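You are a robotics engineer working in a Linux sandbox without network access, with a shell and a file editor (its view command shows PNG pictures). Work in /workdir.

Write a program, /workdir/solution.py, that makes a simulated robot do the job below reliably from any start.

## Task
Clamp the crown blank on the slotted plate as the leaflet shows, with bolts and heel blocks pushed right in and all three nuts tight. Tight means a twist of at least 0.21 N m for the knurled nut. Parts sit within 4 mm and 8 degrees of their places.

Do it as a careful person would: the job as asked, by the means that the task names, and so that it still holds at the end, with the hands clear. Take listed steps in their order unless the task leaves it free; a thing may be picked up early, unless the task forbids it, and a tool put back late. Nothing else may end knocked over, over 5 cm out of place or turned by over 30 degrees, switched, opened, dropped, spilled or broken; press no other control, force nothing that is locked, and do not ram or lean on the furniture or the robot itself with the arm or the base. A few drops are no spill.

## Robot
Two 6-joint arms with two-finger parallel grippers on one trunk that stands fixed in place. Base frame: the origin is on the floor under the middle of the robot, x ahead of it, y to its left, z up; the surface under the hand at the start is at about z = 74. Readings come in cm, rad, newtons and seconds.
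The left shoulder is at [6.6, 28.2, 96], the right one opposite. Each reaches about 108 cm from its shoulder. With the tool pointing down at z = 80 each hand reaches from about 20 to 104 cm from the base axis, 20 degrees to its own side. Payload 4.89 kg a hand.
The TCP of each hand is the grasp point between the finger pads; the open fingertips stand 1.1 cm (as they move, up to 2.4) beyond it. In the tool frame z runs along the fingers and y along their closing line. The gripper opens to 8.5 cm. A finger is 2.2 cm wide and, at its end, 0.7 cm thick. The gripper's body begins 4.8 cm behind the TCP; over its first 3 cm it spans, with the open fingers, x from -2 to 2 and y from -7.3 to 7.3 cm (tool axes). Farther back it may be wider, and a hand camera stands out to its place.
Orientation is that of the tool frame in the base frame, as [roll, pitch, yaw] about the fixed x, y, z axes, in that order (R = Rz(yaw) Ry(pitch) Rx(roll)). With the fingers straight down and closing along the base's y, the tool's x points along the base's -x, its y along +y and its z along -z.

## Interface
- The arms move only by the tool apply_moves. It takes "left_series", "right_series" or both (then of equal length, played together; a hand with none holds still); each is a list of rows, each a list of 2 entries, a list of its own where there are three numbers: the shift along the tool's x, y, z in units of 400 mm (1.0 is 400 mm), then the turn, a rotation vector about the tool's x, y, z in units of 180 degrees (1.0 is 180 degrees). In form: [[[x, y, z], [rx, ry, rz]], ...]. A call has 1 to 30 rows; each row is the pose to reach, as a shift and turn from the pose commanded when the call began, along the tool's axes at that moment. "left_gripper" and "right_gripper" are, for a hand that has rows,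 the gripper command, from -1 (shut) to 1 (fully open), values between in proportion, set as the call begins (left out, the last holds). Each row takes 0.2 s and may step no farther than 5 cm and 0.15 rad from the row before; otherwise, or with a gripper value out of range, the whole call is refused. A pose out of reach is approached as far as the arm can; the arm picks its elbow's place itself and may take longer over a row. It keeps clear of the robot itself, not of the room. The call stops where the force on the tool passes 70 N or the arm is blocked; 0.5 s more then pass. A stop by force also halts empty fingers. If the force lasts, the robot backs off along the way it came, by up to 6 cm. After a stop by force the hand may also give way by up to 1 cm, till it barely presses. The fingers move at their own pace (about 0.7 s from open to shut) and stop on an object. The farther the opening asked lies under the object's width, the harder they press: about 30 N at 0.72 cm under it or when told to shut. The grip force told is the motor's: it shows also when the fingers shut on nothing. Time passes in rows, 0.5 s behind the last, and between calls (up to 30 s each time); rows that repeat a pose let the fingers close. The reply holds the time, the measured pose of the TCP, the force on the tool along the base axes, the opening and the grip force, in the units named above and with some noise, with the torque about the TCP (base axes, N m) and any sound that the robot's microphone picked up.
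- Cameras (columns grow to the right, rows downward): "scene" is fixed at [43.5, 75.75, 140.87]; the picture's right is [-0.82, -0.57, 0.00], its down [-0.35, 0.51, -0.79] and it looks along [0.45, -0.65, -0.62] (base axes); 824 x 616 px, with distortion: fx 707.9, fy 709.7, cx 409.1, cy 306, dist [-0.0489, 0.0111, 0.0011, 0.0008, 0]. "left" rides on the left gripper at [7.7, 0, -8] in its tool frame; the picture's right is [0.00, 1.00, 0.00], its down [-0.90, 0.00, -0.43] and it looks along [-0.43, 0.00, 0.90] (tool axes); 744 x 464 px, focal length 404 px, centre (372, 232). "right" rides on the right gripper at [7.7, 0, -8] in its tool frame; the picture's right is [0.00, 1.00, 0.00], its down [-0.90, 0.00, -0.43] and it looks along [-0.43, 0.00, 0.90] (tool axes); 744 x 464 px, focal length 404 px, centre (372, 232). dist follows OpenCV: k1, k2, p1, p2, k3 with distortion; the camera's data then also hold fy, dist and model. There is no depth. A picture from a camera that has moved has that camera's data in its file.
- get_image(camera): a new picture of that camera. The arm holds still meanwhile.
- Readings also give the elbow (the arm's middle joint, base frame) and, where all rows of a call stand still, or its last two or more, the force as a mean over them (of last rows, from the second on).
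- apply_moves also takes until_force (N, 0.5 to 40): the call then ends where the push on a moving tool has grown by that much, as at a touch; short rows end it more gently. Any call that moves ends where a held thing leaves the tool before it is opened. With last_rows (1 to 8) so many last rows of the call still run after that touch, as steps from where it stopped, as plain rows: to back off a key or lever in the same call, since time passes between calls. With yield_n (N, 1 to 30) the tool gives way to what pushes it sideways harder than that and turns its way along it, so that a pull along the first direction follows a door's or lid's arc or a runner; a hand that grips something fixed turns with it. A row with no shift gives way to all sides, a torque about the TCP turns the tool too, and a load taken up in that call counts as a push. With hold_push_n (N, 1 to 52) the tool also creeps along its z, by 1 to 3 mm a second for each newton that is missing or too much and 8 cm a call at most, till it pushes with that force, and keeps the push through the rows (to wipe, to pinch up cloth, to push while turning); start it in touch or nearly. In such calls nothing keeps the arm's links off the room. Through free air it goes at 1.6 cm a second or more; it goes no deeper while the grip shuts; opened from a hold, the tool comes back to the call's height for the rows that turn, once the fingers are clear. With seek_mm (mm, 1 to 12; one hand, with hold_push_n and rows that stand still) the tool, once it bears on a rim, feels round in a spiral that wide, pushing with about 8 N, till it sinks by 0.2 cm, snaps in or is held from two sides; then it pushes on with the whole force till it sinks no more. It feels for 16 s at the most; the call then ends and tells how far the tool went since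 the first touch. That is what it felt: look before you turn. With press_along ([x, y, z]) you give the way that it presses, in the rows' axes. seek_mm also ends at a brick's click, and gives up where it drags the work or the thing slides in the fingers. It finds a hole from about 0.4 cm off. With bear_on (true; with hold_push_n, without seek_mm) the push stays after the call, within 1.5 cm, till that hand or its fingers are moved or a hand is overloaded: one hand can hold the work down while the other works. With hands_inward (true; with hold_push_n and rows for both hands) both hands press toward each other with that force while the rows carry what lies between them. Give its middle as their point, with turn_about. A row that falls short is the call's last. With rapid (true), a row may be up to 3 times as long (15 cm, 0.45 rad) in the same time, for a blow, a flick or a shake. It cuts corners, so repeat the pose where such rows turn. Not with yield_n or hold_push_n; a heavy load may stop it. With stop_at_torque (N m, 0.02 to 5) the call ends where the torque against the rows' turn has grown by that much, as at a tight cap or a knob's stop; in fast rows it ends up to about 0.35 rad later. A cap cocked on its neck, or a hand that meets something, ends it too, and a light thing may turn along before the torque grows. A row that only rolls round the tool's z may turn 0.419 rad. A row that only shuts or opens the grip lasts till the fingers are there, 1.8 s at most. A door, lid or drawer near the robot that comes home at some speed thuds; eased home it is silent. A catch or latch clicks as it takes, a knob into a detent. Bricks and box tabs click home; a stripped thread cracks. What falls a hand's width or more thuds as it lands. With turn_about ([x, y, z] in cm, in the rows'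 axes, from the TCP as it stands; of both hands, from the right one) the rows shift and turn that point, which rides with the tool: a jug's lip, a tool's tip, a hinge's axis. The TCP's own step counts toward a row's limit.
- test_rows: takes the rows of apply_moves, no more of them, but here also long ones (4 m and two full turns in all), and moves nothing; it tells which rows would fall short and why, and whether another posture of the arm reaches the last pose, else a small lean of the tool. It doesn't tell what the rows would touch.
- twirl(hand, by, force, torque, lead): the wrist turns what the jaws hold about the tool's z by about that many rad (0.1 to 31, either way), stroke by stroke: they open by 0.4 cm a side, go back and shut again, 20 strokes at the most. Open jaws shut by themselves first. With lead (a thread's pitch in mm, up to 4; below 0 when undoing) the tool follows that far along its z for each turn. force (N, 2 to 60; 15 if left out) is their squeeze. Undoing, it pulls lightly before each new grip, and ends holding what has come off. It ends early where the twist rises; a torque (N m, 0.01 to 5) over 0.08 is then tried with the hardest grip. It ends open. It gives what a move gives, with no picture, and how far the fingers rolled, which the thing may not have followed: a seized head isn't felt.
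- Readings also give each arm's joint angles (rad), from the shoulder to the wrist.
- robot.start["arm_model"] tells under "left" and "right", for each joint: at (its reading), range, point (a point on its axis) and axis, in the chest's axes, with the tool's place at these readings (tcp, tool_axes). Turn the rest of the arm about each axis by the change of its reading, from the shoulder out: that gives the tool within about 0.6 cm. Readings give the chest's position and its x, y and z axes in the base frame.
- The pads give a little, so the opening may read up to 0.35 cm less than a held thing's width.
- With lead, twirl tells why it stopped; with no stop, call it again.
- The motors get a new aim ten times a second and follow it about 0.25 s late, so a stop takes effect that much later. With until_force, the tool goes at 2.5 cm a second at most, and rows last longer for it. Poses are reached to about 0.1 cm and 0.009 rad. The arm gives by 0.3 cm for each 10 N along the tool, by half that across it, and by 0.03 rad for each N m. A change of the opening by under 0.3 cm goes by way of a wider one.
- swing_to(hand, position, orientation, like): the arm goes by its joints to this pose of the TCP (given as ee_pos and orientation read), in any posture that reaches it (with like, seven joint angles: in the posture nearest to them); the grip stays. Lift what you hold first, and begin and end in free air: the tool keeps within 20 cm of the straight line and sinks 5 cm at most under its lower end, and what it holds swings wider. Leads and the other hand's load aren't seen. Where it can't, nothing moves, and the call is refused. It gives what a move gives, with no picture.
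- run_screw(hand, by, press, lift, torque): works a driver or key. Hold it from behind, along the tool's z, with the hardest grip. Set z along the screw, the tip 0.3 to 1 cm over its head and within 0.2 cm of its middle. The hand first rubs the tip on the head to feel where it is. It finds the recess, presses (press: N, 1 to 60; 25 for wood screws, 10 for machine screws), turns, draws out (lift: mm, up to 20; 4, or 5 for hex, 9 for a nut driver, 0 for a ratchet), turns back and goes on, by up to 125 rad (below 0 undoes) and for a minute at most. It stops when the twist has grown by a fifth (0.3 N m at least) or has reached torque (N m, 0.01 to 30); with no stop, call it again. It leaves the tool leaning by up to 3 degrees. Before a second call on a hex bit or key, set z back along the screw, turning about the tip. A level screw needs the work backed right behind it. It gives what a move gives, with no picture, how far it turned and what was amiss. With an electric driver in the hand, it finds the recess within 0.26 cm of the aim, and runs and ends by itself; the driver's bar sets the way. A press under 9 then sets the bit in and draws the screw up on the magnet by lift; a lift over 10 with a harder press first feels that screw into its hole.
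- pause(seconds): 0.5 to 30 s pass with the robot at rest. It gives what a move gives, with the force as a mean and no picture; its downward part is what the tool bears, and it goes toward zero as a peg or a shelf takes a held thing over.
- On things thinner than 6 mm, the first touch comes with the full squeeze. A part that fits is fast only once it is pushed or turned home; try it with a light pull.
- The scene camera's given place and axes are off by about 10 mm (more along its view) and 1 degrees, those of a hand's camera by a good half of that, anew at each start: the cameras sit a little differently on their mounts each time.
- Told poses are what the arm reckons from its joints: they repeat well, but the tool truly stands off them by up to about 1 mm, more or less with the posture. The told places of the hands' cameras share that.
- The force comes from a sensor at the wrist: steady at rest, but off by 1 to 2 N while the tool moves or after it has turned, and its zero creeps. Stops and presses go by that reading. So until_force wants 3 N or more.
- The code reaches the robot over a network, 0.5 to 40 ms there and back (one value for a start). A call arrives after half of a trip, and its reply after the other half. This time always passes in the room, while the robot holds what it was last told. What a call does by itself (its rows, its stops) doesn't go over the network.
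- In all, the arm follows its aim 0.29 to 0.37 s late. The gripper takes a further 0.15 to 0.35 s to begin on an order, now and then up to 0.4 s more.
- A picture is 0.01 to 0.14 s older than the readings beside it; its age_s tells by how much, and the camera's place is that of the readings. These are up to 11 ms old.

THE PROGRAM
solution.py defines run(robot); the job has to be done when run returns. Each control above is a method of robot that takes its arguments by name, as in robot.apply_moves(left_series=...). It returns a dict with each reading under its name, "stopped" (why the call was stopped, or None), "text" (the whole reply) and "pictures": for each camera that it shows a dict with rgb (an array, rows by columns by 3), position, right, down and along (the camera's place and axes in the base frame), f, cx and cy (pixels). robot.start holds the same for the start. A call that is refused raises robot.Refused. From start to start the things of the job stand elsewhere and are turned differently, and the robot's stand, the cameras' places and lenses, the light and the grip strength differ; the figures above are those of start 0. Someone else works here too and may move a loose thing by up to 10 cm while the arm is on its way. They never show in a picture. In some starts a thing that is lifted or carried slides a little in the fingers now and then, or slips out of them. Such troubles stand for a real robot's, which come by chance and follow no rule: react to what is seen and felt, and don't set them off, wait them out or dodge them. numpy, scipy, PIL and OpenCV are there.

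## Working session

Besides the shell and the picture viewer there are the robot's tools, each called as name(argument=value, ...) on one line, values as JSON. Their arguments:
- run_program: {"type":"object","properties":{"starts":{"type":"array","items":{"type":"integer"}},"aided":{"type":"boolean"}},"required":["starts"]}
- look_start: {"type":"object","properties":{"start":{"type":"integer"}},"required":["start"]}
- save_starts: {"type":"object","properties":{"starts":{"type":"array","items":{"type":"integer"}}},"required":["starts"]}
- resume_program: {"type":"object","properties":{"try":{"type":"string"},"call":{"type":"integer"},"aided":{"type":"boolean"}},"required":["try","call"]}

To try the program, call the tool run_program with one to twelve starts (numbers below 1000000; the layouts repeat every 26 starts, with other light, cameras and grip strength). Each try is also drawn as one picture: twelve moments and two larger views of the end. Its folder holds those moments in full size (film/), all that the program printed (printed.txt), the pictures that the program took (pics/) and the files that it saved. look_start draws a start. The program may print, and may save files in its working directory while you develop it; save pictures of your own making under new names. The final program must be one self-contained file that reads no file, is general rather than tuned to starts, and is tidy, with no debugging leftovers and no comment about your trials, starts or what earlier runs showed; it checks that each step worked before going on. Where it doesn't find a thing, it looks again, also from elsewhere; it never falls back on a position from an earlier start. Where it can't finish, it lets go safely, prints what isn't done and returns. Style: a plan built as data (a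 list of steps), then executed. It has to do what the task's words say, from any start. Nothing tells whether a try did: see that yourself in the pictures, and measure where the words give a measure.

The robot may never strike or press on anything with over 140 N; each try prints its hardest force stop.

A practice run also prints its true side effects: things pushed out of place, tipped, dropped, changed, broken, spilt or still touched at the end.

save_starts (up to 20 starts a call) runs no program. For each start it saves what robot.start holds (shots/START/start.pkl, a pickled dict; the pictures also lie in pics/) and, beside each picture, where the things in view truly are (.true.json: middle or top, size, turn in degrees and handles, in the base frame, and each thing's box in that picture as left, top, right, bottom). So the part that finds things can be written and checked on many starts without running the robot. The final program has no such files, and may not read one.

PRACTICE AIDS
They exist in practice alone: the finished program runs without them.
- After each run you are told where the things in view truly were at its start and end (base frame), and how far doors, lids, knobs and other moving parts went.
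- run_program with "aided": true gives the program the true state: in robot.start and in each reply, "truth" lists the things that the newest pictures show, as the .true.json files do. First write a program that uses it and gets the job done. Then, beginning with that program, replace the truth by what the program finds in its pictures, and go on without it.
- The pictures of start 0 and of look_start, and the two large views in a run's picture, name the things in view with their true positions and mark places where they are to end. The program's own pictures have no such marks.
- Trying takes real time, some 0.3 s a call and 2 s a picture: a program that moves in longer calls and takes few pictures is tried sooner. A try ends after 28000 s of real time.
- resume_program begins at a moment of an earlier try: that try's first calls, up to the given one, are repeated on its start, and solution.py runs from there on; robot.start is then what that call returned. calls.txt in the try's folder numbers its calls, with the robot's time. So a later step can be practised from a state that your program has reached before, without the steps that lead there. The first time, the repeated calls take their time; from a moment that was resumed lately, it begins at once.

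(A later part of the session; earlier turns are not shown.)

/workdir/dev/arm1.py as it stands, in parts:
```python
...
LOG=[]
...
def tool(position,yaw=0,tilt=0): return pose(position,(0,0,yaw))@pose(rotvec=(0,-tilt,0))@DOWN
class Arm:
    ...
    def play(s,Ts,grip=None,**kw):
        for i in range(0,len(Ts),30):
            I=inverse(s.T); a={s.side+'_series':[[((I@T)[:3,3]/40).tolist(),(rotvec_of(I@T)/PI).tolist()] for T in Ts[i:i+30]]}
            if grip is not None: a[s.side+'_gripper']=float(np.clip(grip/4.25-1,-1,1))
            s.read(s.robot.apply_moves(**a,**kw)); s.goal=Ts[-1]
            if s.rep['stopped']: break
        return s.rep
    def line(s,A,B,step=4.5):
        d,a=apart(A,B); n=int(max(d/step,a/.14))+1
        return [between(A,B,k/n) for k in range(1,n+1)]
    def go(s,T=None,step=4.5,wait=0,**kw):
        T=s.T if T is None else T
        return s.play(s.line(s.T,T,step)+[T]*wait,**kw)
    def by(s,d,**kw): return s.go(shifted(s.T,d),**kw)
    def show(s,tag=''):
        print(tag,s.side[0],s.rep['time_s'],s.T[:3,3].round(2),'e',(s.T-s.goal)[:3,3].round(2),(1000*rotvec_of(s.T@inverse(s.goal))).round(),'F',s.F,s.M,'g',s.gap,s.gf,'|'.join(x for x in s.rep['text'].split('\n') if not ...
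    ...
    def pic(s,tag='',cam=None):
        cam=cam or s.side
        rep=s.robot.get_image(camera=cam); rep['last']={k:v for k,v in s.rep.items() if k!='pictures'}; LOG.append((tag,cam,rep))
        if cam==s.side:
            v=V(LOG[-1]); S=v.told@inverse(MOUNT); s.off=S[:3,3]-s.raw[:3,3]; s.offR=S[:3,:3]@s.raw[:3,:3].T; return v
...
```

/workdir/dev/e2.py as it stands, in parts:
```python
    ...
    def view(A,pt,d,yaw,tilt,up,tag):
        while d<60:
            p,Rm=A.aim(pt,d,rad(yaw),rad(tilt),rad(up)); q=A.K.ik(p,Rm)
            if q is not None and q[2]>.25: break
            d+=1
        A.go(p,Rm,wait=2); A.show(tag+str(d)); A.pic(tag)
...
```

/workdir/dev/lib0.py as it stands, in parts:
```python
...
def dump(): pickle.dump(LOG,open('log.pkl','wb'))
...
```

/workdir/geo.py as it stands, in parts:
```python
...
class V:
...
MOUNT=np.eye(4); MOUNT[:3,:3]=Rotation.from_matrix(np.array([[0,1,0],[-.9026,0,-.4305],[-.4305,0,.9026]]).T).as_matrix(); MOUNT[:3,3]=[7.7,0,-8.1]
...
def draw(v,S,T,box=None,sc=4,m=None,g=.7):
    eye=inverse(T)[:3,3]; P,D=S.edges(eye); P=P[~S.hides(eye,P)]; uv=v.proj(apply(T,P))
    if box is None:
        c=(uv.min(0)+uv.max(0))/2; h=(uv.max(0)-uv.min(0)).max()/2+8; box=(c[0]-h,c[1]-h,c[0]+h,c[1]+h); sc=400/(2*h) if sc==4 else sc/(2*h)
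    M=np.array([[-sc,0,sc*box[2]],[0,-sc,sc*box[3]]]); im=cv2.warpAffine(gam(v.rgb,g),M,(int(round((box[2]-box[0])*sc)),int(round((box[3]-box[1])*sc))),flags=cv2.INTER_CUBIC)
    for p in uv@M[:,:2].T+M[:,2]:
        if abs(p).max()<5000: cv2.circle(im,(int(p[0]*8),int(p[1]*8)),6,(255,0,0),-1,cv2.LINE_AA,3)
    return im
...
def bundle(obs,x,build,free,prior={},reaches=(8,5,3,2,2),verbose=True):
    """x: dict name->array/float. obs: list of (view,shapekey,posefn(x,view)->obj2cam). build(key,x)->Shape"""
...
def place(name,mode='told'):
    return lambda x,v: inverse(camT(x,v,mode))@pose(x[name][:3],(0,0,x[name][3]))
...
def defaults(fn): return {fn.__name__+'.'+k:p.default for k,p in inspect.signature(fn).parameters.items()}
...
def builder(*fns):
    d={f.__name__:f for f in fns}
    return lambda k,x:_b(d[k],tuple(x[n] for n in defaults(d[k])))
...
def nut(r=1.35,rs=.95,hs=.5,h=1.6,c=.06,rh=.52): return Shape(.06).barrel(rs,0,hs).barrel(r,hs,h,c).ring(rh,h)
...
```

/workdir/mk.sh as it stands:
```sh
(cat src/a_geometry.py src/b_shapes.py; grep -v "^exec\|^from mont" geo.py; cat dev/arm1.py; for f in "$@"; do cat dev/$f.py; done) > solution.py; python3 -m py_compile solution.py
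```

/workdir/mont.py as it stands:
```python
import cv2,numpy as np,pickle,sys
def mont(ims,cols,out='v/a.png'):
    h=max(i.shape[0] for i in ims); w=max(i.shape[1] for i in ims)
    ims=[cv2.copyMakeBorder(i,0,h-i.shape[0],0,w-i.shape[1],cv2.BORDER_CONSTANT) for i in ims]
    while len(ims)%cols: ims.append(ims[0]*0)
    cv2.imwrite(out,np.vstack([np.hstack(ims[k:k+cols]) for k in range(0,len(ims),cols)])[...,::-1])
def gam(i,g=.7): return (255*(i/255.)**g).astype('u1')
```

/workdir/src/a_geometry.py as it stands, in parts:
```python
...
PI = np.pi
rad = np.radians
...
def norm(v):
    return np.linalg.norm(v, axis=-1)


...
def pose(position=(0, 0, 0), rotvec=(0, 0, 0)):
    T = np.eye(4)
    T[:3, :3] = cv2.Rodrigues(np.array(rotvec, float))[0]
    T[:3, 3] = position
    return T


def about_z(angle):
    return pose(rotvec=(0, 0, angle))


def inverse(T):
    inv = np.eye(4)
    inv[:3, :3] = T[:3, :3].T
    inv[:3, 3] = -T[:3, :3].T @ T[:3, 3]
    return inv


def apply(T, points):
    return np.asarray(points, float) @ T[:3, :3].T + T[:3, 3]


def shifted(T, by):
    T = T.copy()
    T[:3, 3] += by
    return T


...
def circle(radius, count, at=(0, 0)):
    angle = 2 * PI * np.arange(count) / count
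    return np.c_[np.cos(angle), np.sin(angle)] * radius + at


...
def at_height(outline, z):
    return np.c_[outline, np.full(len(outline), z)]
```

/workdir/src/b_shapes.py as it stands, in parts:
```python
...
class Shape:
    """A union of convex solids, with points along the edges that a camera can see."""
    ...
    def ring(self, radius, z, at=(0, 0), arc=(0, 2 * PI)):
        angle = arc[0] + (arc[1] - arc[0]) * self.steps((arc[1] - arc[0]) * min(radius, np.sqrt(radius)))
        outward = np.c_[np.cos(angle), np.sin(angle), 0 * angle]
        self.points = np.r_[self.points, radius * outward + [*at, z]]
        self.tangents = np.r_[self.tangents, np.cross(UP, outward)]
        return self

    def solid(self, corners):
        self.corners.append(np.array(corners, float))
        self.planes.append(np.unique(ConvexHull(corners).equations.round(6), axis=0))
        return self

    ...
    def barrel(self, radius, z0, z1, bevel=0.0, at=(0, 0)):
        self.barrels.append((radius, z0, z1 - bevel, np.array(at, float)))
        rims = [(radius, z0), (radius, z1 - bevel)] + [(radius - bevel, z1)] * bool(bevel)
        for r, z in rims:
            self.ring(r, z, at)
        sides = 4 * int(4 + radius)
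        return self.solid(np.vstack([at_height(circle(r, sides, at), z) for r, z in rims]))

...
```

run_program(starts=[22,48,74])

```text
start 22: the program ran to its end; ended at 120 s after 103 calls; force stops 0; side effects: none; picture: runs/008_start22/film.png
truly, at the start (base frame, cm): crown blank middle [77.1, -21.8, 75.9], turned -86.0 degrees; rest button middle [73.3, -14.7, 75.1], turned -58.0 degrees; tee bolt middle [86.9, 19.5, 77.9], turned -15.0 degrees; heel block middle [72.3, 7.7, 76.2], turned -33.0 degrees; strap clamp middle [64.6, 21.6, 74.7], turned 157.0 degrees; clamp washer middle [91.0, -20.8, 76.0], turned -90.0 degrees; rest button middle [74.4, -7.2, 76.3], turned -109.0 degrees; tee bolt middle [80.5, 13.4, 77.9], turned 0.0 degrees; heel block middle [90.4, 12.0, 76.2], turned -34.0 degrees; strap clamp middle [73.2, 25.7, 74.7], turned -14.0 degrees; clamp washer middle [91.0, -26.0, 76.0], turned -90.0 degrees; rest button middle [95.3, -29.3, 75.1], turned -95.0 degrees; tee bolt middle [84.7, 34.0, 77.9], turned 2.0 degrees; heel block middle [94.0, 34.6, 76.2], turned 31.0 degrees; strap clamp middle [70.3, 39.2, 74.7], turned -178.0 degrees; clamp washer middle [91.0, -31.2, 76.0], turned -90.0 degrees
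truly, at the end (base frame, cm): crown blank middle [77.1, -21.8, 75.9], turned -86.0 degrees; rest button middle [73.3, -14.7, 75.1], turned -58.0 degrees; tee bolt middle [86.9, 19.5, 77.9], turned -15.0 degrees; heel block middle [72.3, 7.7, 76.2], turned -33.0 degrees; strap clamp middle [64.6, 21.6, 74.7], turned 157.0 degrees; clamp washer middle [91.0, -20.8, 76.0], turned -90.0 degrees; rest button middle [74.4, -7.2, 76.3], turned -109.0 degrees; tee bolt middle [80.5, 13.4, 77.9], turned 0.0 degrees; heel block middle [90.4, 12.0, 76.2], turned -34.0 degrees; strap clamp middle [73.2, 25.7, 74.7], turned -14.0 degrees; clamp washer middle [91.0, -26.0, 76.0], turned -90.0 degrees; rest button middle [95.3, -29.3, 75.1], turned -95.0 degrees; tee bolt middle [84.7, 34.0, 77.9], turned 2.0 degrees; heel block middle [94.0, 34.6, 76.2], turned 31.0 degrees; strap clamp middle [70.3, 39.2, 74.7], turned -178.0 degrees; clamp washer middle [91.0, -31.2, 76.0], turned -90.0 degrees

start 48: the program ran to its end; ended at 123 s after 103 calls; force stops 0; side effects: none; picture: runs/008_start48/film.png
truly, at the start (base frame, cm): crown blank middle [77.1, -21.8, 75.9], turned -86.0 degrees; rest button middle [73.3, -14.7, 75.1], turned -58.0 degrees; tee bolt middle [86.9, 19.5, 77.9], turned -15.0 degrees; heel block middle [72.3, 7.7, 76.2], turned -33.0 degrees; strap clamp middle [64.6, 21.6, 74.7], turned 157.0 degrees; clamp washer middle [91.0, -20.8, 76.0], turned -90.0 degrees; rest button middle [74.4, -7.2, 76.3], turned -109.0 degrees; tee bolt middle [80.5, 13.4, 77.9], turned 0.0 degrees; heel block middle [90.4, 12.0, 76.2], turned -34.0 degrees; strap clamp middle [73.2, 25.7, 74.7], turned -14.0 degrees; clamp washer middle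 [91.0, -26.0, 76.0], turned -90.0 degrees; rest button middle [95.3, -29.3, 75.1], turned -95.0 degrees; tee bolt middle [84.7, 34.0, 77.9], turned 2.0 degrees; heel block middle [94.0, 34.6, 76.2], turned 31.0 degrees; strap clamp middle [70.3, 39.2, 74.7], turned -178.0 degrees; clamp washer middle [91.0, -31.2, 76.0], turned -90.0 degrees
truly, at the end (base frame, cm): crown blank middle [77.1, -21.8, 75.9], turned -86.0 degrees; rest button middle [73.3, -14.7, 75.1], turned -58.0 degrees; tee bolt middle [86.9, 19.5, 77.9], turned -15.0 degrees; heel block middle [72.3, 7.7, 76.2], turned -33.0 degrees; strap clamp middle [64.6, 21.6, 74.7], turned 157.0 degrees; clamp washer middle [91.0, -20.8, 76.0], turned -90.0 degrees; rest button middle [74.4, -7.2, 76.3], turned -109.0 degrees; tee bolt middle [80.5, 13.4, 77.9], turned 0.0 degrees; heel block middle [90.4, 12.0, 76.2], turned -34.0 degrees; strap clamp middle [73.2, 25.7, 74.7], turned -14.0 degrees; clamp washer middle [91.0, -26.0, 76.0], turned -90.0 degrees; rest button middle [95.3, -29.3, 75.1], turned -95.0 degrees; tee bolt middle [84.7, 34.0, 77.9], turned 2.0 degrees; heel block middle [94.0, 34.6, 76.2], turned 31.0 degrees; strap clamp middle [70.3, 39.2, 74.7], turned -178.0 degrees; clamp washer middle [91.0, -31.2, 76.0], turned -90.0 degrees

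start 74: the program ran to its end; ended at 123 s after 103 calls; force stops 0; side effects: none; picture: runs/008_start74/film.png
truly, at the start (base frame, cm): crown blank middle [77.1, -21.8, 75.9], turned -86.0 degrees; rest button middle [73.3, -14.7, 75.1], turned -58.0 degrees; tee bolt middle [86.9, 19.5, 77.9], turned -15.0 degrees; heel block middle [72.3, 7.7, 76.2], turned -33.0 degrees; strap clamp middle [64.6, 21.6, 74.7], turned 157.0 degrees; clamp washer middle [91.0, -20.8, 76.0], turned -90.0 degrees; rest button middle [74.4, -7.2, 76.3], turned -109.0 degrees; tee bolt middle [80.5, 13.4, 77.9], turned 0.0 degrees; heel block middle [90.4, 12.0, 76.2], turned -34.0 degrees; strap clamp middle [73.2, 25.7, 74.7], turned -14.0 degrees; clamp washer middle [91.0, -26.0, 76.0], turned -90.0 degrees; rest button middle [95.3, -29.3, 75.1], turned -95.0 degrees; tee bolt middle [84.7, 34.0, 77.9], turned 2.0 degrees; heel block middle [94.0, 34.6, 76.2], turned 31.0 degrees; strap clamp middle [70.3, 39.2, 74.7], turned -178.0 degrees; clamp washer middle [91.0, -31.2, 76.0], turned -90.0 degrees
truly, at the end (base frame, cm): crown blank middle [77.1, -21.8, 75.9], turned -86.0 degrees; rest button middle [73.3, -14.7, 75.1], turned -58.0 degrees; tee bolt middle [86.9, 19.5, 77.9], turned -15.0 degrees; heel block middle [72.3, 7.7, 76.2], turned -33.0 degrees; strap clamp middle [64.6, 21.6, 74.7], turned 157.0 degrees; clamp washer middle [91.0, -20.8, 76.0], turned -90.0 degrees; rest button middle [74.4, -7.2, 76.3], turned -109.0 degrees; tee bolt middle [80.5, 13.4, 77.9], turned 0.0 degrees; heel block middle [90.4, 12.0, 76.2], turned -34.0 degrees; strap clamp middle [73.2, 25.7, 74.7], turned -14.0 degrees; clamp washer middle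 [91.0, -26.0, 76.0], turned -90.0 degrees; rest button middle [95.3, -29.3, 75.1], turned -95.0 degrees; tee bolt middle [84.7, 34.0, 77.9], turned 2.0 degrees; heel block middle [94.0, 34.6, 76.2], turned 31.0 degrees; strap clamp middle [70.3, 39.2, 74.7], turned -178.0 degrees; clamp washer middle [91.0, -31.2, 76.0], turned -90.0 degrees
```

```bash
cd /workdir; ls runs; head -38 runs/*_start22/out.txt
```

```text
003_start13
004_start0
005_start0
007_start0
008_start22
008_start48
008_start74
v l 5.6 [ 76.66   4.18 104.47] e [-0.06  0.01 -0.02] [-1.  2.  2.] F [-0.1 -0.8 -0.1] [ 0.13 -0.03  0.01] g 8.53 0.0 
skip 0
v l 7.8 [80.    0.89 95.13] e [ 0.1  -0.02  0.01] [ 2. -4. -4.] F [-1.6  0.8  0.9] [-0.12 -0.18  0.  ] g 6.03 0.0 
v l 10.1 [81.21 -0.26 95.13] e [-0.04 -0.03  0.  ] [ 1.  2. -3.] F [-1.8  1.4  0.6] [-0.2  -0.14  0.  ] g 8.53 0.1 
v l 12.1 [80.76  4.06 97.08] e [-0.    0.02  0.03] [-6.  2.  5.] F [-1.5  1.5  0.8] [-0.21 -0.03  0.04] g 8.53 0.0 
v l 15.4 [74.34 -1.68 93.29] e [-0.05 -0.02 -0.02] [-0. -1.  1.] F [0.1 0.9 0.3] [-0.08  0.05 -0.07] g 4.0 0.0 
v l 17.7 [82.46  1.58 87.6 ] e [ 0.02  0.08 -0.04] [ 5. -2. -5.] F [ 0.  -0.3 -0.8] [ 0.04 -0.05  0.  ] g 2.99 0.0 
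v l 19.5 [74.69  5.08 89.16] e [-0.04 -0.01  0.06] [-2.  3.  4.] F [ 1.6 -1.   0.1] [ 0.19  0.13 -0.02] g 2.0 0.1 
v l 21.7 [79.66  9.7  93.31] e [-0.02 -0.   -0.01] [-2.  0.  0.] F [ 1.1 -2.1 -0.6] [ 0.27  0.02 -0.04] g 0.99 0.1 
v l 23.2 [81.32  3.8  95.06] e [ 0.06 -0.03 -0.07] [-1. -0. -1.] F [ 0.2 -2.1 -0.7] [ 0.32 -0.06  0.01] g 7.05 0.1 
v l 25.5 [83.06  3.48 95.12] e [ 0.05 -0.04 -0.  ] [ 0. -1. -1.] F [ 0.6 -1.8 -1.6] [ 0.26 -0.06  0.01] g 8.53 0.0 
v l 27.5 [79.4   1.18 97.06] e [-0.02  0.02  0.02] [ 5. -3.  4.] F [ 1.9 -2.6 -1.9] [0.4  0.04 0.11] g 8.53 0.1 
v l 31.2 [79.9   4.42 91.1 ] e [-0.07  0.01  0.06] [-0.  0.  1.] F [ 0.4 -1.4  0. ] [ 0.22 -0.03  0.  ] g 5.05 0.0 
a l 32.6 [70.02  4.99 89.95] e [ 0.02 -0.01 -0.05] [-4. -4. -1.] F [ 0.4 -0.8 -0.4] [0.12 0.03 0.  ] g 0.0 31.0 
corr l 33.5 [70.    5.07 90.06] e [-0.    0.07  0.06] [ 2.  9. -3.] F [ 0.3 -1.1 -0.3] [0.19 0.   0.  ] g 0.0 30.7 
corr l 34.3 [70.02  4.98 89.97] e [ 0.02 -0.02 -0.03] [-4. -1. -3.] F [ 0.1 -1.2 -0.4] [ 0.18 -0.02  0.01] g 0.0 31.0 
corr l 35.1 [70.01  4.98 89.97] e [ 0.01 -0.02 -0.03] [-4. -1. -3.] F [ 0.1 -1.2  0.1] [ 0.17 -0.02  0.01] g 0.0 31.1 
[0, 0, -3] l 36.0 [70.02  4.97 87.04] e [ 0.01 -0.01  0.07] [0. 0. 0.] F [-0.2 -1.4  0. ] [ 0.22 -0.07  0.02] g 0.0 31.1 
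[1, 0, 0] l 36.8 [70.97  5.03 86.94] e [-0.05  0.06 -0.1 ] [0. 0. 0.] F [-0.5 -1.3 -0.2] [ 0.18 -0.1   0.  ] g 0.0 30.6 
[0.1, 0, 0] l 37.6 [71.11  4.98 86.95] e [ 0.04 -0.05  0.01] [0. 0. 0.] F [-0.3 -1.1 -0.8] [ 0.15 -0.07  0.  ] g 0.0 30.8 
[0, 0.05, 0] l 38.5 [71.08  5.07 87.01] e [-0.03  0.04  0.06] [0. 0. 0.] F [-0.2 -1.  -0.6] [ 0.16 -0.06  0.01] g 0.0 31.1 
[0, 0, 3] l 39.4 [71.09  5.01 89.99] e [ 0.01 -0.06 -0.02] [ 9. -2.  1.] F [ 0.1 -0.6 -0.4] [ 0.09 -0.02 -0.01] g 0.0 31.3 
pre l 40.7 [76.    5.82 81.04] e [-0.    0.02  0.04] [-3.  2.  7.] F [-0.1 -1.1  0.1] [ 0.17 -0.05  0.  ] g 0.0 30.6 
touch l 45.5 [75.92  5.85 79.27] e [-0.08  0.03  0.73] [-1. -2.  0.] F [0.1 0.7 1.3] [-0.09  0.06  0.01] g 0.0 30.8 stopped in row 22 (left hand): the force on the tool changed by as much as was asked; the commanded pose now lies on the row's line, as far along as the tool got
pause l 46.5 [75.93  5.85 79.27] e [-0.07  0.03  0.73] [-1. -2.  0.] F [0.3 0.2 0.7] [-0.03  0.05  0.01] g 0.0 30.7 
press l 47.4 [75.98  5.81 79.26] e [0.   0.   0.09] [ 1. -3.  0.] F [0.  0.4 3. ] [-0.03  0.03  0.02] g 0.0 30.8 
press l 48.2 [75.98  5.81 79.26] e [0.  0.  0.1] [0. 0. 0.] F [-0.9  0.6  5.2] [-0.03 -0.01  0.01] g 0.0 30.9 
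press l 49.0 [75.98  5.81 79.26] e [0.  0.  0.1] [0. 0. 0.] F [-1.4  1.   7.3] [-0.04  0.02  0.01] g 0.0 30.8 
rel l 49.9 [75.98  5.81 79.26] e [ 0.   0.  -0.1] [0. 0. 0.] F [-0.8  0.6  5.6] [-0.03  0.01  0.01] g 0.0 30.5 
rel l 50.7 [75.98  5.81 79.26] e [ 0.   0.  -0.1] [0. 0. 0.] F [-0.1  0.8  3.6] [-0.09  0.02  0.02] g 0.0 31.4 
rel l 51.5 [75.98  5.81 79.27] e [ 0.    0.   -0.09] [-1.  3. -0.] F [0.2 0.4 1.5] [-0.06  0.    0.01] g 0.0 31.1 
rel l 52.4 [75.99  5.8  79.37] e [ 0.01 -0.01  0.  ] [0. 0. 0.] F [0.1 0.1 0.7] [0.   0.01 0.01] g 0.0 31.1 
rel l 53.2 [75.99  5.83 79.5 ] e [0.   0.03 0.03] [-1. -2. -0.] F [0.2 0.  0.7] [0.   0.03 0.  ] g 0.0 31.3 
fast touch l 55.6 [75.99  5.78 79.27] e [-0.01 -0.03  1.29] [0. 0. 0.] F [0.7 0.  2.2] [-0.02  0.12  0.02] g 0.0 30.8 stopped in row 5 (left hand): the force on the tool changed by as much as was asked; the commanded pose now lies on the row's line, as far along as the tool got
v r 64.5 [ 76.72  -0.56 104.44] e [ 0.    0.01 -0.05] [-1.  5. -6.] F [-0.8 -1.6 -0.3] [ 0.28 -0.17  0.06] g 8.53 0.1 
skip 0
v r 66.8 [81.26 -0.22 95.15] e [0.01 0.01 0.02] [-2. -2.  6.] F [-2.8 -3.  -1.1] [ 0.59 -0.54  0.17] g 6.03 0.0 
v r 69.0 [82.99  0.05 95.16] e [-0.02 -0.02  0.03] [ 3. -3.  0.] F [-4.2 -4.9 -1.1] [ 0.92 -0.79  0.27] g 8.53 0.1 
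```

```bash
cd /workdir; cat >> geo.py <<'E'
def plate(Rb=12.3,hb=1.2,Rp=9.5,hp=3.0,rp=1.15,zp=5.4,cp=.24,rh=.58,Rh=3.1,r0=4.4,w=.52,wm=.72,lm=.42,wl=1.25):
    S=Shape(.15).barrel(Rb,0,hb).barrel(rp,hp,zp,cp)
    for k in range(3):
        Z=about_z(k*2*PI/3); a=np.arcsin(wm/Rp)
        S.ring(Rp,hp-.04,arc=(k*2*PI/3+a,(k+1)*2*PI/3-a)); a=np.arcsin(wl/Rp)
        S.ring(Rp,hb,arc=(k*2*PI/3+a,(k+1)*2*PI/3-a))
        S.ring(rh,hp,apply(Z,[-Rh,0,0])[:2])
        S.line(*apply(Z,[[r0,-w,hp],[r0,w,hp]]))
        for s in (1,-1):
            S.line(*apply(Z,[[r0,s*w,hp],[Rp-lm,s*w,hp]])).line(*apply(Z,[[Rp-lm,s*w,hp],[np.sqrt(Rp**2-wm**2),s*wm,hp]]))
    S.solid(np.r_[at_height(circle(Rp,48),hb),at_height(circle(Rp,48),hp-.04)])
    return S
@functools.lru_cache(500)
def fing(gap,z0,arm,c,w,t,dg,k,rr=.3):
    g=gap/2+dg; tip=z0+np.sqrt(arm**2-(gap/2-c)**2)-arm; S=Shape(.08)
    for s in (1,-1):
        e=k*(gap-4)/4
        S.solid([[x,s*y,z] for x in(-w+.1,w-.1) for y in (g+.05,g+t-.05) for z in (tip-3.7,tip-.2)])
        S.line([w-rr*.17,s*(g+.1),tip-rr*.45],[w-rr*.17,s*(g+t-.1),tip-rr*.45]).line([w-.3,s*g,tip],[-w+.3,s*g,tip]).line([-w,s*g,tip-.3],[-w,s*(g+e),tip-3.4]).line([w,s*(g+t),tip-.3],[w,s*(g+t+e),tip-3.4])
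    return S
E
cat > t5.py <<'E'
from geo import *
import glob
x=dict(**defaults(plate),fp=np.array([2.3,5.715,.55,1.1,.72,0,0]),f=404.5); B0=builder(plate)
B=lambda k,x: B0(k,x) if k=='plate' else fing(k[1],*x['fp'])
class FK(tuple):
    def __ne__(s,o): return o!='finger'
    __hash__=tuple.__hash__
obs=[];fobs=[]
for n,d in enumerate(sorted(glob.glob('runs/008*'))):
    L=[V(l) for l in pickle.load(open(d+'/log.pkl','rb'))]
    for side in ('left','right'):
        k=side+str(n); x[k]=np.zeros(6); x['P'+k]=np.array([81.8,1.8,74,PI]) if not obs else x['Pleft0'].copy()
        vs=[v for v in L if v.side==side]
        for v in vs: v.side=k
        o=[(v,'plate',place('P'+k)) for v in vs if v.tag=='plate']
        x=bundle(o,x,B,[k,'P'+k],{k:[1,1,1,.01,.01,.01]},reaches=(20,20,14,14,10,8,6,4,3,2),verbose=False)
        obs+=o+[(v,'plate',place('P'+k)) for v in vs if v.tag!='plate']
        fobs+=[(v,FK(('finger',round(v.gap,2))),lambda x,v: inverse(MOUNT@pose(x[v.side][:3],x[v.side][3:]))@pose(x['F'+v.side])) for v in vs if v.gap>.5]
        x['F'+k]=np.zeros(3)
        print(k,'touch',(vs[-1].told@inverse(MOUNT))[2,3])
cams=[k for k in x if k[:4] in('left','righ')]
x=bundle(obs,x,B,cams+['P'+k for k in cams]+list(defaults(plate)),reaches=(2,2))
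x=bundle(fobs,x,B,['fp'],reaches=(6,4,3,2))
x=bundle(fobs,x,B,['F'+k for k in cams]+['fp'],{'F'+k:.03 for k in cams},reaches=(3,2,2))
pickle.dump(x,open('x2.pkl','wb'))
mont([draw(v,B(k,x),f(x,v),(60,260,660,464),2.5) for v,k,f in (fobs[0],fobs[5])],1)
E
time python3 t5.py
```

```text
left0 touch 79.27480591730033
right0 touch 79.24130259669928
left1 touch 79.3487058243401
right1 touch 79.33032057243616
left2 touch 79.28106300688874
right2 touch 79.31605294797352
med [0.132 0.353 0.169 0.372 0.162 0.305 0.697 0.361 0.206 0.134 0.143 0.301 0.446 1.074 0.33  0.264 0.207 0.127 0.268 0.232 0.412 0.269 0.22  0.165 0.159 0.2   0.835 0.674
 0.186 0.138 0.186 0.147 0.277 0.248 0.25  0.44  0.177 0.216 0.107 0.219 0.44  0.671 0.117 0.209 0.125 0.147 0.148 0.156 0.302 0.634 0.21  0.142 0.16  0.173 0.485 0.396
 0.214 0.196 0.145 0.248 0.247 0.426 0.311 0.287 0.171 0.213 0.172 0.244 0.505 0.447 0.182 0.154 0.247 0.117 0.256 0.184 0.237 0.283 0.224 0.146 0.17  0.193 0.922 0.698] all 0.217
{'left0': [0.2419, 0.4453, 1.3202, -0.0047, -0.0053, 0.0044], 'right0': [-0.1855, -0.1051, -1.0345, -0.0097, -0.0055, -0.0023], 'left1': [0.4021, 0.5952, 0.3599, 0.0053, 0.0079, 0.0018], 'right1': [-0.2344, 0.3616, 0.1422, -0.0121, 0.0025, -0.0008], 'left2': [-0.5482, 0.4092, -0.0821, -0.009, -0.008, 0.0014], 'right2': [0.2087, 0.4308, 0.8037, 0.0065, -0.0012, 0.0019], 'Pleft0': [83.0078, -0.9325, 73.766, 3.1387], 'Pright0': [82.8679, -0.9645, 73.751, 3.1413], 'Pleft1': [82.9933, -0.8856, 73.7648, 3.1397], 'Pright1': [82.8475, -1.0429, 73.797, 3.1433], 'Pleft2': [82.9534, -1.067, 73.7547, 3.142], 'Pright2': [83.1199, -1.0157, 73.7952, 3.1424], 'plate.Rb': 12.2903, 'plate.hb': 1.5492, 'plate.Rp': 9.5079, 'plate.hp': 3.2621, 'plate.rp': 1.1529, 'plate.zp': 5.6403, 'plate.cp': 0.2369, 'plate.rh': 0.581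, 'plate.Rh': 3.0942, 'plate.r0': 4.4208, 'plate.w': 0.5162, 'plate.wm': 0.7187, 'plate.lm': 0.4163, 'plate.wl': 1.25}
med [0.485 0.443 0.412 0.397 0.11  0.252 0.203 0.395 0.391 0.464 0.442 0.837 0.537 0.354 0.513 0.656 0.204 0.335 0.278 0.349 0.194 0.632 0.54  0.226 0.817 0.667 0.902 0.78
 0.795 0.816 0.462 0.265 0.613 0.687 0.887 0.589 0.329 0.273 0.291 0.394 0.138 0.136 0.227 0.259 0.263 0.459 0.486 0.284 0.574 0.759 0.693 0.59  0.785 0.485 0.657 0.746
 0.589 0.591 0.574 0.736 0.414 0.897 0.475 0.502 0.534 0.449 0.494 0.346 0.394 0.327 0.357 0.544] all 0.439
{'fp': [2.2139, 5.167, 0.9302, 1.0715, 0.6729, -0.0009, -0.0131]}
med [0.186 0.12  0.23  0.239 0.202 0.362 0.258 0.399 0.134 0.223 0.239 0.535 0.237 0.139 0.165 0.275 0.336 0.377 0.227 0.323 0.452 0.228 0.241 0.364 0.121 0.41  0.14  0.166
 0.212 0.335 0.236 0.367 0.157 0.151 0.143 0.364 0.212 0.297 0.205 0.239 0.206 0.205 0.268 0.267 0.17  0.308 0.309 0.24  0.129 0.645 0.172 0.167 0.235 0.286 0.197 0.242
 0.162 0.144 0.157 0.474 0.154 0.776 0.135 0.136 0.268 0.172 0.214 0.3   0.153 0.256 0.18  0.458] all 0.243
{'Fleft0': [-0.0538, -0.0004, 0.0103], 'Fright0': [-0.0708, -0.0028, -0.0235], 'Fleft1': [0.0176, -0.0055, 0.0267], 'Fright1': [-0.0242, 0.0014, 0.0246], 'Fleft2': [-0.0204, -0.0188, -0.0263], 'Fright2': [-0.0353, -0.0122, -0.0119], 'fp': [2.2636, 5.615, 0.7173, 1.0813, 0.6786, 0.0079, 0.0059]}
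real	0m19.341s
user	0m19.419s
sys	0m0.819s
```

```bash
cd /workdir
python3 -c "
from geo import *
s=pickle.load(open('shots/22/start.pkl','rb'));c=s['pictures']['right'];im=c['rgb'].astype(float)
m=((im[...,1]-im[...,2])>.45*im[...,1]+5).astype('u1')
n,l,st,ce=cv2.connectedComponentsWithStats(m)
for a,(u,v) in zip(st[1:,4],ce[1:]):
    d=c['along']+c['right']*(u-372)/404.5+c['down']*(v-232)/404.5
    if a>30: print(a,c['position']+d*(75.3-c['position'][2])/d[2])
"
cat > dev/x1.py <<'E'
FP=(2.28,5.65,.72,1.08,.68,.008,0)
def tipz(g): return 2.28+np.sqrt(5.65**2-(g/2-.72)**2)-5.65
FN=dict(plate=plate,button=button,nut=nut,washer=washer,blank=blank,bolt=bolt,heel=heel,strap=strap)
SH={k:f() for k,f in FN.items()}
SH['nut']=nut(1.38,.95,.5,1.6,.06,.55)
class FK(tuple):
    def __ne__(s,o): return o!='finger'
    __hash__=tuple.__hash__
B=lambda k,x: SH[k] if isinstance(k,str) else fing(k[1],*FP)
X=dict(left=np.array([0.2419, 0.4453, 1.3202, -0.0047, -0.0053, 0.0044]),right=np.array([-0.1855, -0.1051, -1.0345, -0.0097, -0.0055, -0.0023]),P=np.array([82.95,-.98,74.03,PI]))
def see(v,kind,p,reaches=(8,5,3,2,2),pz=1e-4):
    x=dict(X,O=np.array(p,float)); x=bundle([(v,kind,place('O'))],x,B,['O'],dict(O=[1,1,pz,.2 if kind in('plate','bolt','heel','strap') else 1e-5]),reaches,False)
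    print('  see',kind,x['O'].round(3),(x['O']-p).round(3)); return x['O']
def inhand(A,kind,G,tag='held'):
    v=A.pic(tag); x=dict(X,O=np.zeros(6))
    x=bundle([(v,kind,lambda x,v:inverse(MOUNT@pose(x[v.side][:3],x[v.side][3:]))@pose(x['O'][:3],x['O'][3:])@G)],x,B,['O'],dict(O=[1,1,1,.01,.1,.01]),(6,4,3,2),False)
    print('  inhand',kind,x['O'].round(3)); return v
def PT(p): return pose(p[:3],(0,0,p[3]))
def travel(A,T,z=92,**kw):
    a=A.T; h0=shifted(a,[0,0,max(0,z-a[2,3])]); h1=shifted(T,[0,0,max(0,z-T[2,3])])
    A.play(A.line(a,h0)+A.line(h0,h1)+A.line(h1,T),**kw)
def pick(A,kind,p,yaw,ztip,width,dx=0,tilt=0):
    def G(p): return PT(p)@tool([dx,0,ztip],yaw,tilt)@pose([0,0,-tipz(width)])
    travel(A,shifted(G(p),[0,0,8 if kind=='bolt' else 5]),grip=min(8.5,width+3))
    p=see(A.pic('pick'),kind,p)
    A.go(G(p),step=2,grip=width+1.6); A.show('at '+kind); g=inverse(A.T)@PT(p); g[1,3]=0
    A.go(grip=0,wait=3); A.show('shut'); inhand(A,kind,g)
    A.by([0,0,4],step=2); A.show('lifted'); inhand(A,kind,g)
    return g
def over(A,kind,g,local,h=1.5):
    travel(A,shifted(PT(X['P'])@local@inverse(g),[0,0,h]),z=92 if kind!='bolt' else 95)
    v=inhand(A,kind,g,'over'); P=see(v,'plate',X['P'],(4,3,2,2),.02); T=PT(P)@local@inverse(g); return T
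def leave(A,width,up=5):
    A.go(grip=width+1.2,wait=2); A.by([0,0,up],step=2); A.pic('after')
def park(A): travel(A,tool([55,A.sign*40,100]),z=100)
def slot(k,r,z): return about_z(k*2*PI/3)@pose([r,0,z])
def sink(A,T,h,tag):
    A.go(shifted(T,[0,0,h+.3]),step=1); A.show(tag+' pre')
    A.go(shifted(T,[0,0,-.4]),step=.2,until_force=5); A.show(tag+' in (want e=.4)')
E
cat > dev/e4.py <<'E'
def main(robot):
    L=Arm(robot,'left'); R=Arm(robot,'right'); park(L)
    for p,k,y0,y in (([73.3,-14.7,74,0],0,0,0),([74.4,-7.2,75.2,0],1,125-180,-60),([95.3,-29.3,74,0],2,0,60)):
        p[3]=rad(y0)
        g=pick(R,'button',p,0,1.35,1.6)
        loc=slot(k,-3.1,1.8); loc[:3,:3]=about_z(rad(y)-PI)[:3,:3]
        T=over(R,'button',g,loc,3); sink(R,T,1.2,'button'); leave(R,1.6)
    g=pick(R,'blank',[77.1,-21.8,74,0],0,1.7,5)
    T=over(R,'blank',g,pose([0,0,4],(0,0,PI)),3); sink(R,T,1.4,'blank'); leave(R,5)
    park(R)
    g=pick(L,'bolt',[80.5,13.4,74,0],0,2.3,1)
    T=over(L,'bolt',g,slot(0,11.,1.2)@about_z(PI),1); sink(L,T,0,'bolt')
    L.go(shifted(T,[0,0,L.T[2,3]-T[2,3]+.02])); L.pic('entry'); T=L.T
    for k in range(1,14):
        L.go(shifted(T,[k*.5,0,0]),step=.25,until_force=8); L.show('slide')
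        if L.rep['stopped']: break
    inhand(L,'bolt',g); leave(L,1,8)
    g=pick(L,'heel',[72.3,7.7,74,rad(-33)],0,2.2,2.4)
    T=over(L,'heel',g,slot(0,11.,1.2)@about_z(PI),1); sink(L,T,0,'heel')
    L.go(shifted(T,[0,0,L.T[2,3]-T[2,3]+.02])); L.pic('entry'); T=L.T
    for k in range(1,9):
        L.go(shifted(T,[k*.5,0,0]),step=.25,until_force=8); L.show('slide')
        if L.rep['stopped']: break
    inhand(L,'heel',g); leave(L,2.4,8)
    print([(t['name'],t['centre'],t['yaw'],t['tilt']) for t in LOG[-1][2]['truth'] if norm(np.array(t['centre'][:2])-X['P'][:2])<12])
E
sh mk.sh x1 e4
```

```text
991 [ 63.19  -22.725  75.3  ]
305 [ 73.185 -14.447  75.3  ]
352 [74.777 -6.503 75.3  ]
649 [ 80.16  -40.644  75.3  ]
626 [ 80.165 -29.824  75.3  ]
206 [ 94.244 -28.741  75.3  ]
```

run_program(starts=[22], aided=true)

```text
start 22: the program ran to its end; ended at 128 s after 107 calls; force stops 1, the hardest at 79 N; side effects: none; picture: runs/009_start22/film.png
truly, at the start (base frame, cm): crown blank middle [77.1, -21.8, 75.9], turned -86.0 degrees; rest button middle [73.3, -14.7, 75.1], turned -58.0 degrees; tee bolt middle [86.9, 19.5, 77.9], turned -15.0 degrees; heel block middle [72.3, 7.7, 76.2], turned -33.0 degrees; strap clamp middle [64.6, 21.6, 74.7], turned 157.0 degrees; clamp washer middle [91.0, -20.8, 76.0], turned -90.0 degrees; rest button middle [74.4, -7.2, 76.3], turned -109.0 degrees; tee bolt middle [80.5, 13.4, 77.9], turned 0.0 degrees; heel block middle [90.4, 12.0, 76.2], turned -34.0 degrees; strap clamp middle [73.2, 25.7, 74.7], turned -14.0 degrees; clamp washer middle [91.0, -26.0, 76.0], turned -90.0 degrees; rest button middle [95.3, -29.3, 75.1], turned -95.0 degrees; tee bolt middle [84.7, 34.0, 77.9], turned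 2.0 degrees; heel block middle [94.0, 34.6, 76.2], turned 31.0 degrees; strap clamp middle [70.3, 39.2, 74.7], turned -178.0 degrees; clamp washer middle [91.0, -31.2, 76.0], turned -90.0 degrees
truly, at the end (base frame, cm): crown blank middle [83.0, -1.0, 79.8], turned -86.0 degrees; tee bolt middle [86.9, 19.5, 77.9], turned -15.0 degrees; heel block middle [75.1, -1.0, 77.4], turned -1.0 degrees; strap clamp middle [64.6, 21.6, 74.7], turned 157.0 degrees; clamp washer middle [91.0, -20.8, 76.0], turned -90.0 degrees; tee bolt middle [77.4, -1.0, 79.1], turned -1.0 degrees; heel block middle [90.4, 12.0, 76.2], turned -34.0 degrees; clamp washer middle [91.0, -26.0, 76.0], turned -90.0 degrees; rest button middle [81.4, -3.7, 76.8], turned -35.0 degrees; tee bolt middle [84.7, 34.0, 77.9], turned 2.0 degrees; heel block middle [94.0, 34.6, 76.2], turned 31.0 degrees; strap clamp middle [70.3, 39.2, 74.7], turned -178.0 degrees; clamp washer middle [91.0, -31.2, 76.0], turned -90.0 degrees; knurled nut middle [80.9, -41.8, 74.8], turned -102.0 degrees; knurled nut middle [80.9, -30.5, 74.8], turned -128.0 degrees; knurled nut middle [63.2, -23.1, 74.8], turned -132.0 degrees
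```

```bash
cd /workdir; cat > o.sh <<'E'
d=$(ls -d runs/*${1}* | tail -1); sed -e 's/(.* hand): the force on the tool changed by as much as was asked.*/F/' -e 's/  */ /g' -e 's/\[ /[/g' -e 's/\. / /g' $d/out.txt
E
sh o.sh
```

```text
 see button [73.211 -14.613 74 0 ] [-0.089 0.087 -0 0 ]
at button r 5.6 [73.31 -14.61 77.63] e [0.1 -0 0.01] [-0 1 -0.] F [0.2 -0.2 0.3] [0.02 0.03 0 ] g 3.25 0.0 
shut r 7.7 [73.31 -14.6 77.63] e [0 0.01 0 ] [0 0 0.] F [0.1 -0.3 0.5] [0.06 -0.01 0 ] g 1.57 39.5 
 inhand button [-0.002 0.006 -0.095 -0 -0.001 -0 ]
lifted r 8.9 [73.18 -14.59 81.59] e [-0.11 -0.01 -0.05] [0 0 0.] F [0 -0.3 -0.6] [0.04 0 0 ] g 1.57 39.6 
 inhand button [-0.067 0.006 0.017 0.002 -0.017 0 ]
 inhand button [-0.1 0.009 0.064 0.002 -0.018 0 ]
 see plate [82.856 -0.955 74.001 3.142] [-0.094 0.025 -0.029 0 ]
button pre r 13.2 [86.11 -0.99 80.98] e [0.06 -0.03 0.04] [-0 -0 -0.] F [-0.2 -0.4 -0.2] [0.07 -0.05 0.04] g 1.57 39.5 
button in F
 see button [74.269 -7.225 75.2 -0.96 ] [-0.131 -0.025 -0 0 ]
at button r 23.0 [74.31 -7.21 79.13] e [0.04 0.02 0.3 ] [6 -10 0.] F [2.7 2.2 8.5] [-0.38 0.31 -0.18] g 3.28 0.3 
shut r 25.1 [74.4 -7.15 79.27] e [0.09 0.06 0.14] [-0 -3 -2.] F [4.6 4.4 9 ] [-0.3 0.34 -0.19] g 1.57 40.0 
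 inhand button [0.014 -0.004 0.038 0.012 -0.006 0 ]
lifted r 26.3 [74.25 -7.27 82.8 ] e [-0.1 -0.09 -0.47] [-6 9 -0.] F [2.3 2.7 0.1] [-0.51 0.42 -0.16] g 1.57 39.3 
 inhand button [-0.046 -0.009 0.142 0.014 -0.017 0 ]
 inhand button [0.011 -0.007 0.063 0.014 -0.014 0 ]
 see plate [82.866 -0.969 74.014 3.141] [-0.084 0.011 -0.016 -0.001]
button pre r 29.9 [81.2 1.69 81.22] e [-0.08 0 -0.02] [-0 -3 -5.] F [2.9 2.7 0.8] [-0.52 0.52 -0.18] g 1.57 39.8 
button in F
 see button [95.317 -29.221 74 -0 ] [0.017 0.079 -0 -0 ]
at button r 40.1 [95.32 -29.24 77.62] e [0 -0.02 -0.01] [1 1 2.] F [-2.4 -2.3 -1 ] [0.45 -0.44 0.16] g 3.16 0.0 
shut r 41.9 [95.32 -29.25 77.61] e [0 -0.01 -0.01] [0 -0 -9.] F [-2.7 -2.7 -1.1] [0.52 -0.47 0.14] g 1.59 39.8 
 inhand button [0.114 0.009 -0.112 0 0 0 ]
lifted r 43.2 [95.32 -29.24 81.56] e [-0.02 0.05 -0.06] [0 2 -0.] F [-2.2 -2.7 -1.4] [0.52 -0.42 0.14] g 1.59 39.7 
 inhand button [0.066 0.011 -0.023 0.003 -0.012 0 ]
 inhand button [0.051 0.007 0.012 0.007 -0.02 0 ]
 see plate [82.873 -0.946 74.015 3.142] [-0.077 0.034 -0.015 0 ]
button pre r 47.8 [81.37 -3.57 80.93] e [0.05 0.07 -0 ] [0 4 7.] F [-4.8 -5.1 -2 ] [1.01 -0.86 0.31] g 1.59 39.7 
button in F
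 see blank [77.148 -21.789 74 -0 ] [0.048 0.011 0 -0 ]
at blank r 58.2 [77.14 -21.77 77.74] e [-0.01 0.02 0.05] [-0 3 -2.] F [2.4 3 1.1] [-0.55 0.42 -0.15] g 6.64 0.0 
shut r 60.2 [77.12 -21.77 77.73] e [-0.02 0 -0.01] [-1 -2 0.] F [2.7 3.3 0.8] [-0.55 0.49 -0.17] g 5.19 40.1 
 inhand blank [0.144 0.02 -0.161 0.014 -0.036 0 ]
lifted r 61.5 [77.12 -21.75 81.69] e [-0.01 -0.02 -0.02] [1 -0 -0.] F [2.6 2.7 -2.5] [-0.52 0.45 -0.16] g 5.19 39.2 
 inhand blank [0.056 0.005 -0.069 -0 -0.044 -0 ]
 inhand blank [0.15 -0.011 -0.183 -0.003 -0.027 -0 ]
 see plate [82.906 -0.942 74.07 3.142] [-0.044 0.038 0.04 0.001]
blank pre r 65.4 [82.91 -0.98 83.47] e [0.01 -0.04 -0.04] [-2 0 -1.] F [2.2 2.9 -1.9] [-0.55 0.38 -0.14] g 5.19 39.7 
blank in F
 see bolt [80.55 13.478 74 -0.001] [0.05 0.078 0 -0.001]
at bolt l 80.2 [80.55 13.53 78.62] e [-0 0.05 0.04] [-1 0 2.] F [-0.3 -0.6 -0.1] [0.08 -0.04 0.01] g 2.55 0.1 
shut l 82.2 [80.55 13.53 78.6 ] e [0 0 -0.02] [0 0 0.] F [-0.2 -0.8 0.1] [0.14 -0.04 0.01] g 0.96 39.5 
 inhand bolt [0.086 0.008 -0.108 0 -0.021 0 ]
lifted l 83.5 [80.51 13.47 82.59] e [-0.03 -0.03 0 ] [0 0 0.] F [-0.7 0 -0.8] [0 -0.09 -0.01] g 0.96 39.8 
 inhand bolt [-0.971 0.008 1.006 -0.002 0.101 0.002]
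 inhand bolt [-0.585 0.012 0.879 -0 0.017 -0.001]
 see plate [82.961 -0.995 74.026 3.142] [0.011 -0.015 -0.004 -0 ]
bolt pre l 87.7 [72.24 -1.06 82.61] e [0.28 -0.07 2.47] [-0 -15 0.] F [-0.8 -0.3 4.6] [0.09 -0.01 -0.01] g 0.96 40.0 stops so far: 1, the hardest at 79 N|stopped in row 3 (left hand): the force on the tool passed its limit at 79 N (the readings are from after the stop); the commanded pose is now the measured one
bolt in F
slide l 90.9 [72.49 -0.94 82.59] e [0.03 0.09 -0.02] [0 -0 -1.] F [-1 0.4 0 ] [-0.07 -0.1 -0.01] g 0.96 40.0 stops so far: 1, the hardest at 79 N
slide l 91.9 [72.95 -1.05 82.58] e [-0.01 -0.02 -0.03] [0 -0 -1.] F [-1.1 0.4 0.4] [-0.09 -0.19 0 ] g 0.96 39.9 stops so far: 1, the hardest at 79 N
slide l 93.2 [73.46 -1.01 82.62] e [0 0.02 0.01] [8 3 -0.] F [-0.2 1.5 -0.6] [0.21 0.13 0.01] g 0.96 40.0 stops so far: 1, the hardest at 79 N
slide l 94.4 [73.96 -1 82.61] e [0 0.03 0 ] [5 5 -0.] F [-1 3.9 0.1] [0.1 0.08 0.01] g 0.96 39.5 stops so far: 1, the hardest at 79 N
slide l 95.6 [74.4 -0.98 82.6 ] e [-0.06 0.05 -0.01] [0 -4 0.] F [-1.9 4.8 1.2] [0.37 0.14 -0.01] g 0.96 40.1 stops so far: 1, the hardest at 79 N
slide l 97.0 [74.96 -1 82.59] e [0 0.03 -0.02] [1 0 0.] F [-1.7 5.3 1 ] [0.4 0.08 -0.02] g 0.96 39.6 stops so far: 1, the hardest at 79 N
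slide l 98.3 [75 -0.99 82.59] e [-0.46 0.04 -0.02] [3 4 -0.] F [-2.1 5.1 0.2] [0.14 -0.01 -0.03] g 0.96 40.0 stops so far: 1, the hardest at 79 N|stopped in row 3 F
 inhand bolt [-0.338 0.08 0.534 0.001 0.06 0.001]
 see heel [72.325 7.695 74 -0.584] [0.025 -0.005 -0 -0.008]
at heel l 105.6 [72.32 7.77 78.42] e [-0.01 0.07 -0.04] [-1 -1 -4.] F [1.1 0 -0.8] [0.01 0.08 -0.01] g 4.03 0.1 stops so far: 1, the hardest at 79 N
shut l 107.6 [72.31 7.77 78.41] e [-0.01 0 -0.01] [1 -1 -2.] F [-0.3 -0.7 0.5] [0.1 -0.02 0.02] g 2.41 39.5 stops so far: 1, the hardest at 79 N
 inhand heel [-0.113 0.003 0.038 -0 0.046 -0.001]
lifted l 108.9 [72.36 7.73 82.45] e [0.02 -0.04 0.03] [-1 -2 -0.] F [0.2 0.1 -2.6] [0.01 -0.03 0 ] g 2.41 39.8 stops so far: 1, the hardest at 79 N
 inhand heel [-0.2 -0.028 0.138 -0.006 0.038 -0 ]
 inhand heel [-0.128 0.015 0.051 0.001 0.053 0.001]
 see plate [82.925 -0.97 74.033 3.124] [-0.025 0.01 0.003 -0.018]
heel pre l 112.7 [71.81 -0.81 79.9 ] e [-0.07 -0.04 -0.05] [2 0 6.] F [0.8 -0.2 -1.3] [0.04 0.1 0.01] g 2.41 40.1 stops so far: 1, the hardest at 79 N
heel in F
slide l 116.4 [72.34 -0.74 79.65] e [0 0.06 0.02] [-2 0 -0.] F [-1.4 -0.4 0.7] [-0.02 -0.15 0 ] g 2.41 39.5 stops so far: 1, the hardest at 79 N
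slide l 117.6 [72.81 -0.85 79.66] e [-0.03 -0.05 0.03] [-2 0 -0.] F [-1.3 0 -0.2] [0 -0.06 0 ] g 2.41 39.7 stops so far: 1, the hardest at 79 N
slide l 118.9 [73.24 -0.87 79.64] e [-0.1 -0.07 0.01] [-3 2 -0.] F [-1.2 -3.3 0.5] [0.05 0.12 0 ] g 2.41 39.6 stops so far: 1, the hardest at 79 N
slide l 120.1 [73.87 -0.88 79.66] e [0.03 -0.08 0.03] [-5 2 -2.] F [-1.7 -3.6 -1 ] [-0.24 0.06 0.01] g 2.41 39.1 stops so far: 1, the hardest at 79 N
slide l 121.1 [74.28 -0.87 79.64] e [-0.06 -0.07 0.01] [-5 -2 7.] F [-3.4 -7.8 1 ] [-0.13 0.04 0.03] g 2.41 39.4 stops so far: 1, the hardest at 79 N
slide l 122.4 [74.86 -0.9 79.67] e [0.02 -0.1 0.04] [0 2 -2.] F [-4.3 -8.3 0.9] [-0.39 0.05 0.07] g 2.41 39.5 stops so far: 1, the hardest at 79 N
slide l 123.4 [75.17 -0.89 79.65] e [-0.17 -0.09 0.02] [-2 5 -2.] F [-7.7 -10.1 1.3] [-0.29 0.25 0.11] g 2.41 39.7 stops so far: 1, the hardest at 79 N
slide l 124.6 [75.21 -0.9 79.66] e [-0.63 -0.1 0.03] [-2 16 -2.] F [0.2 -0.4 -0.5] [-0.05 0.12 0.02] g 2.41 39.9 stops so far: 1, the hardest at 79 N|stopped in row 3 F
 inhand heel [-0.143 0.022 0.071 -0.001 0.05 -0.001]
[('crown blank', [83.0, -1.0, 79.8], -86.0, 0), ('rest button', [86.1, -1.0, 76.8], -58.0, 0), ('heel block', [75.1, -1.0, 77.4], -1.0, 0), ('rest button', [81.5, 1.7, 76.8], -115.0, 0), ('tee bolt', [77.4, -1.0, 79.1], -1.0, 0), ('rest button', [81.4, -3.7, 76.8], -35.0, 0)]
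```

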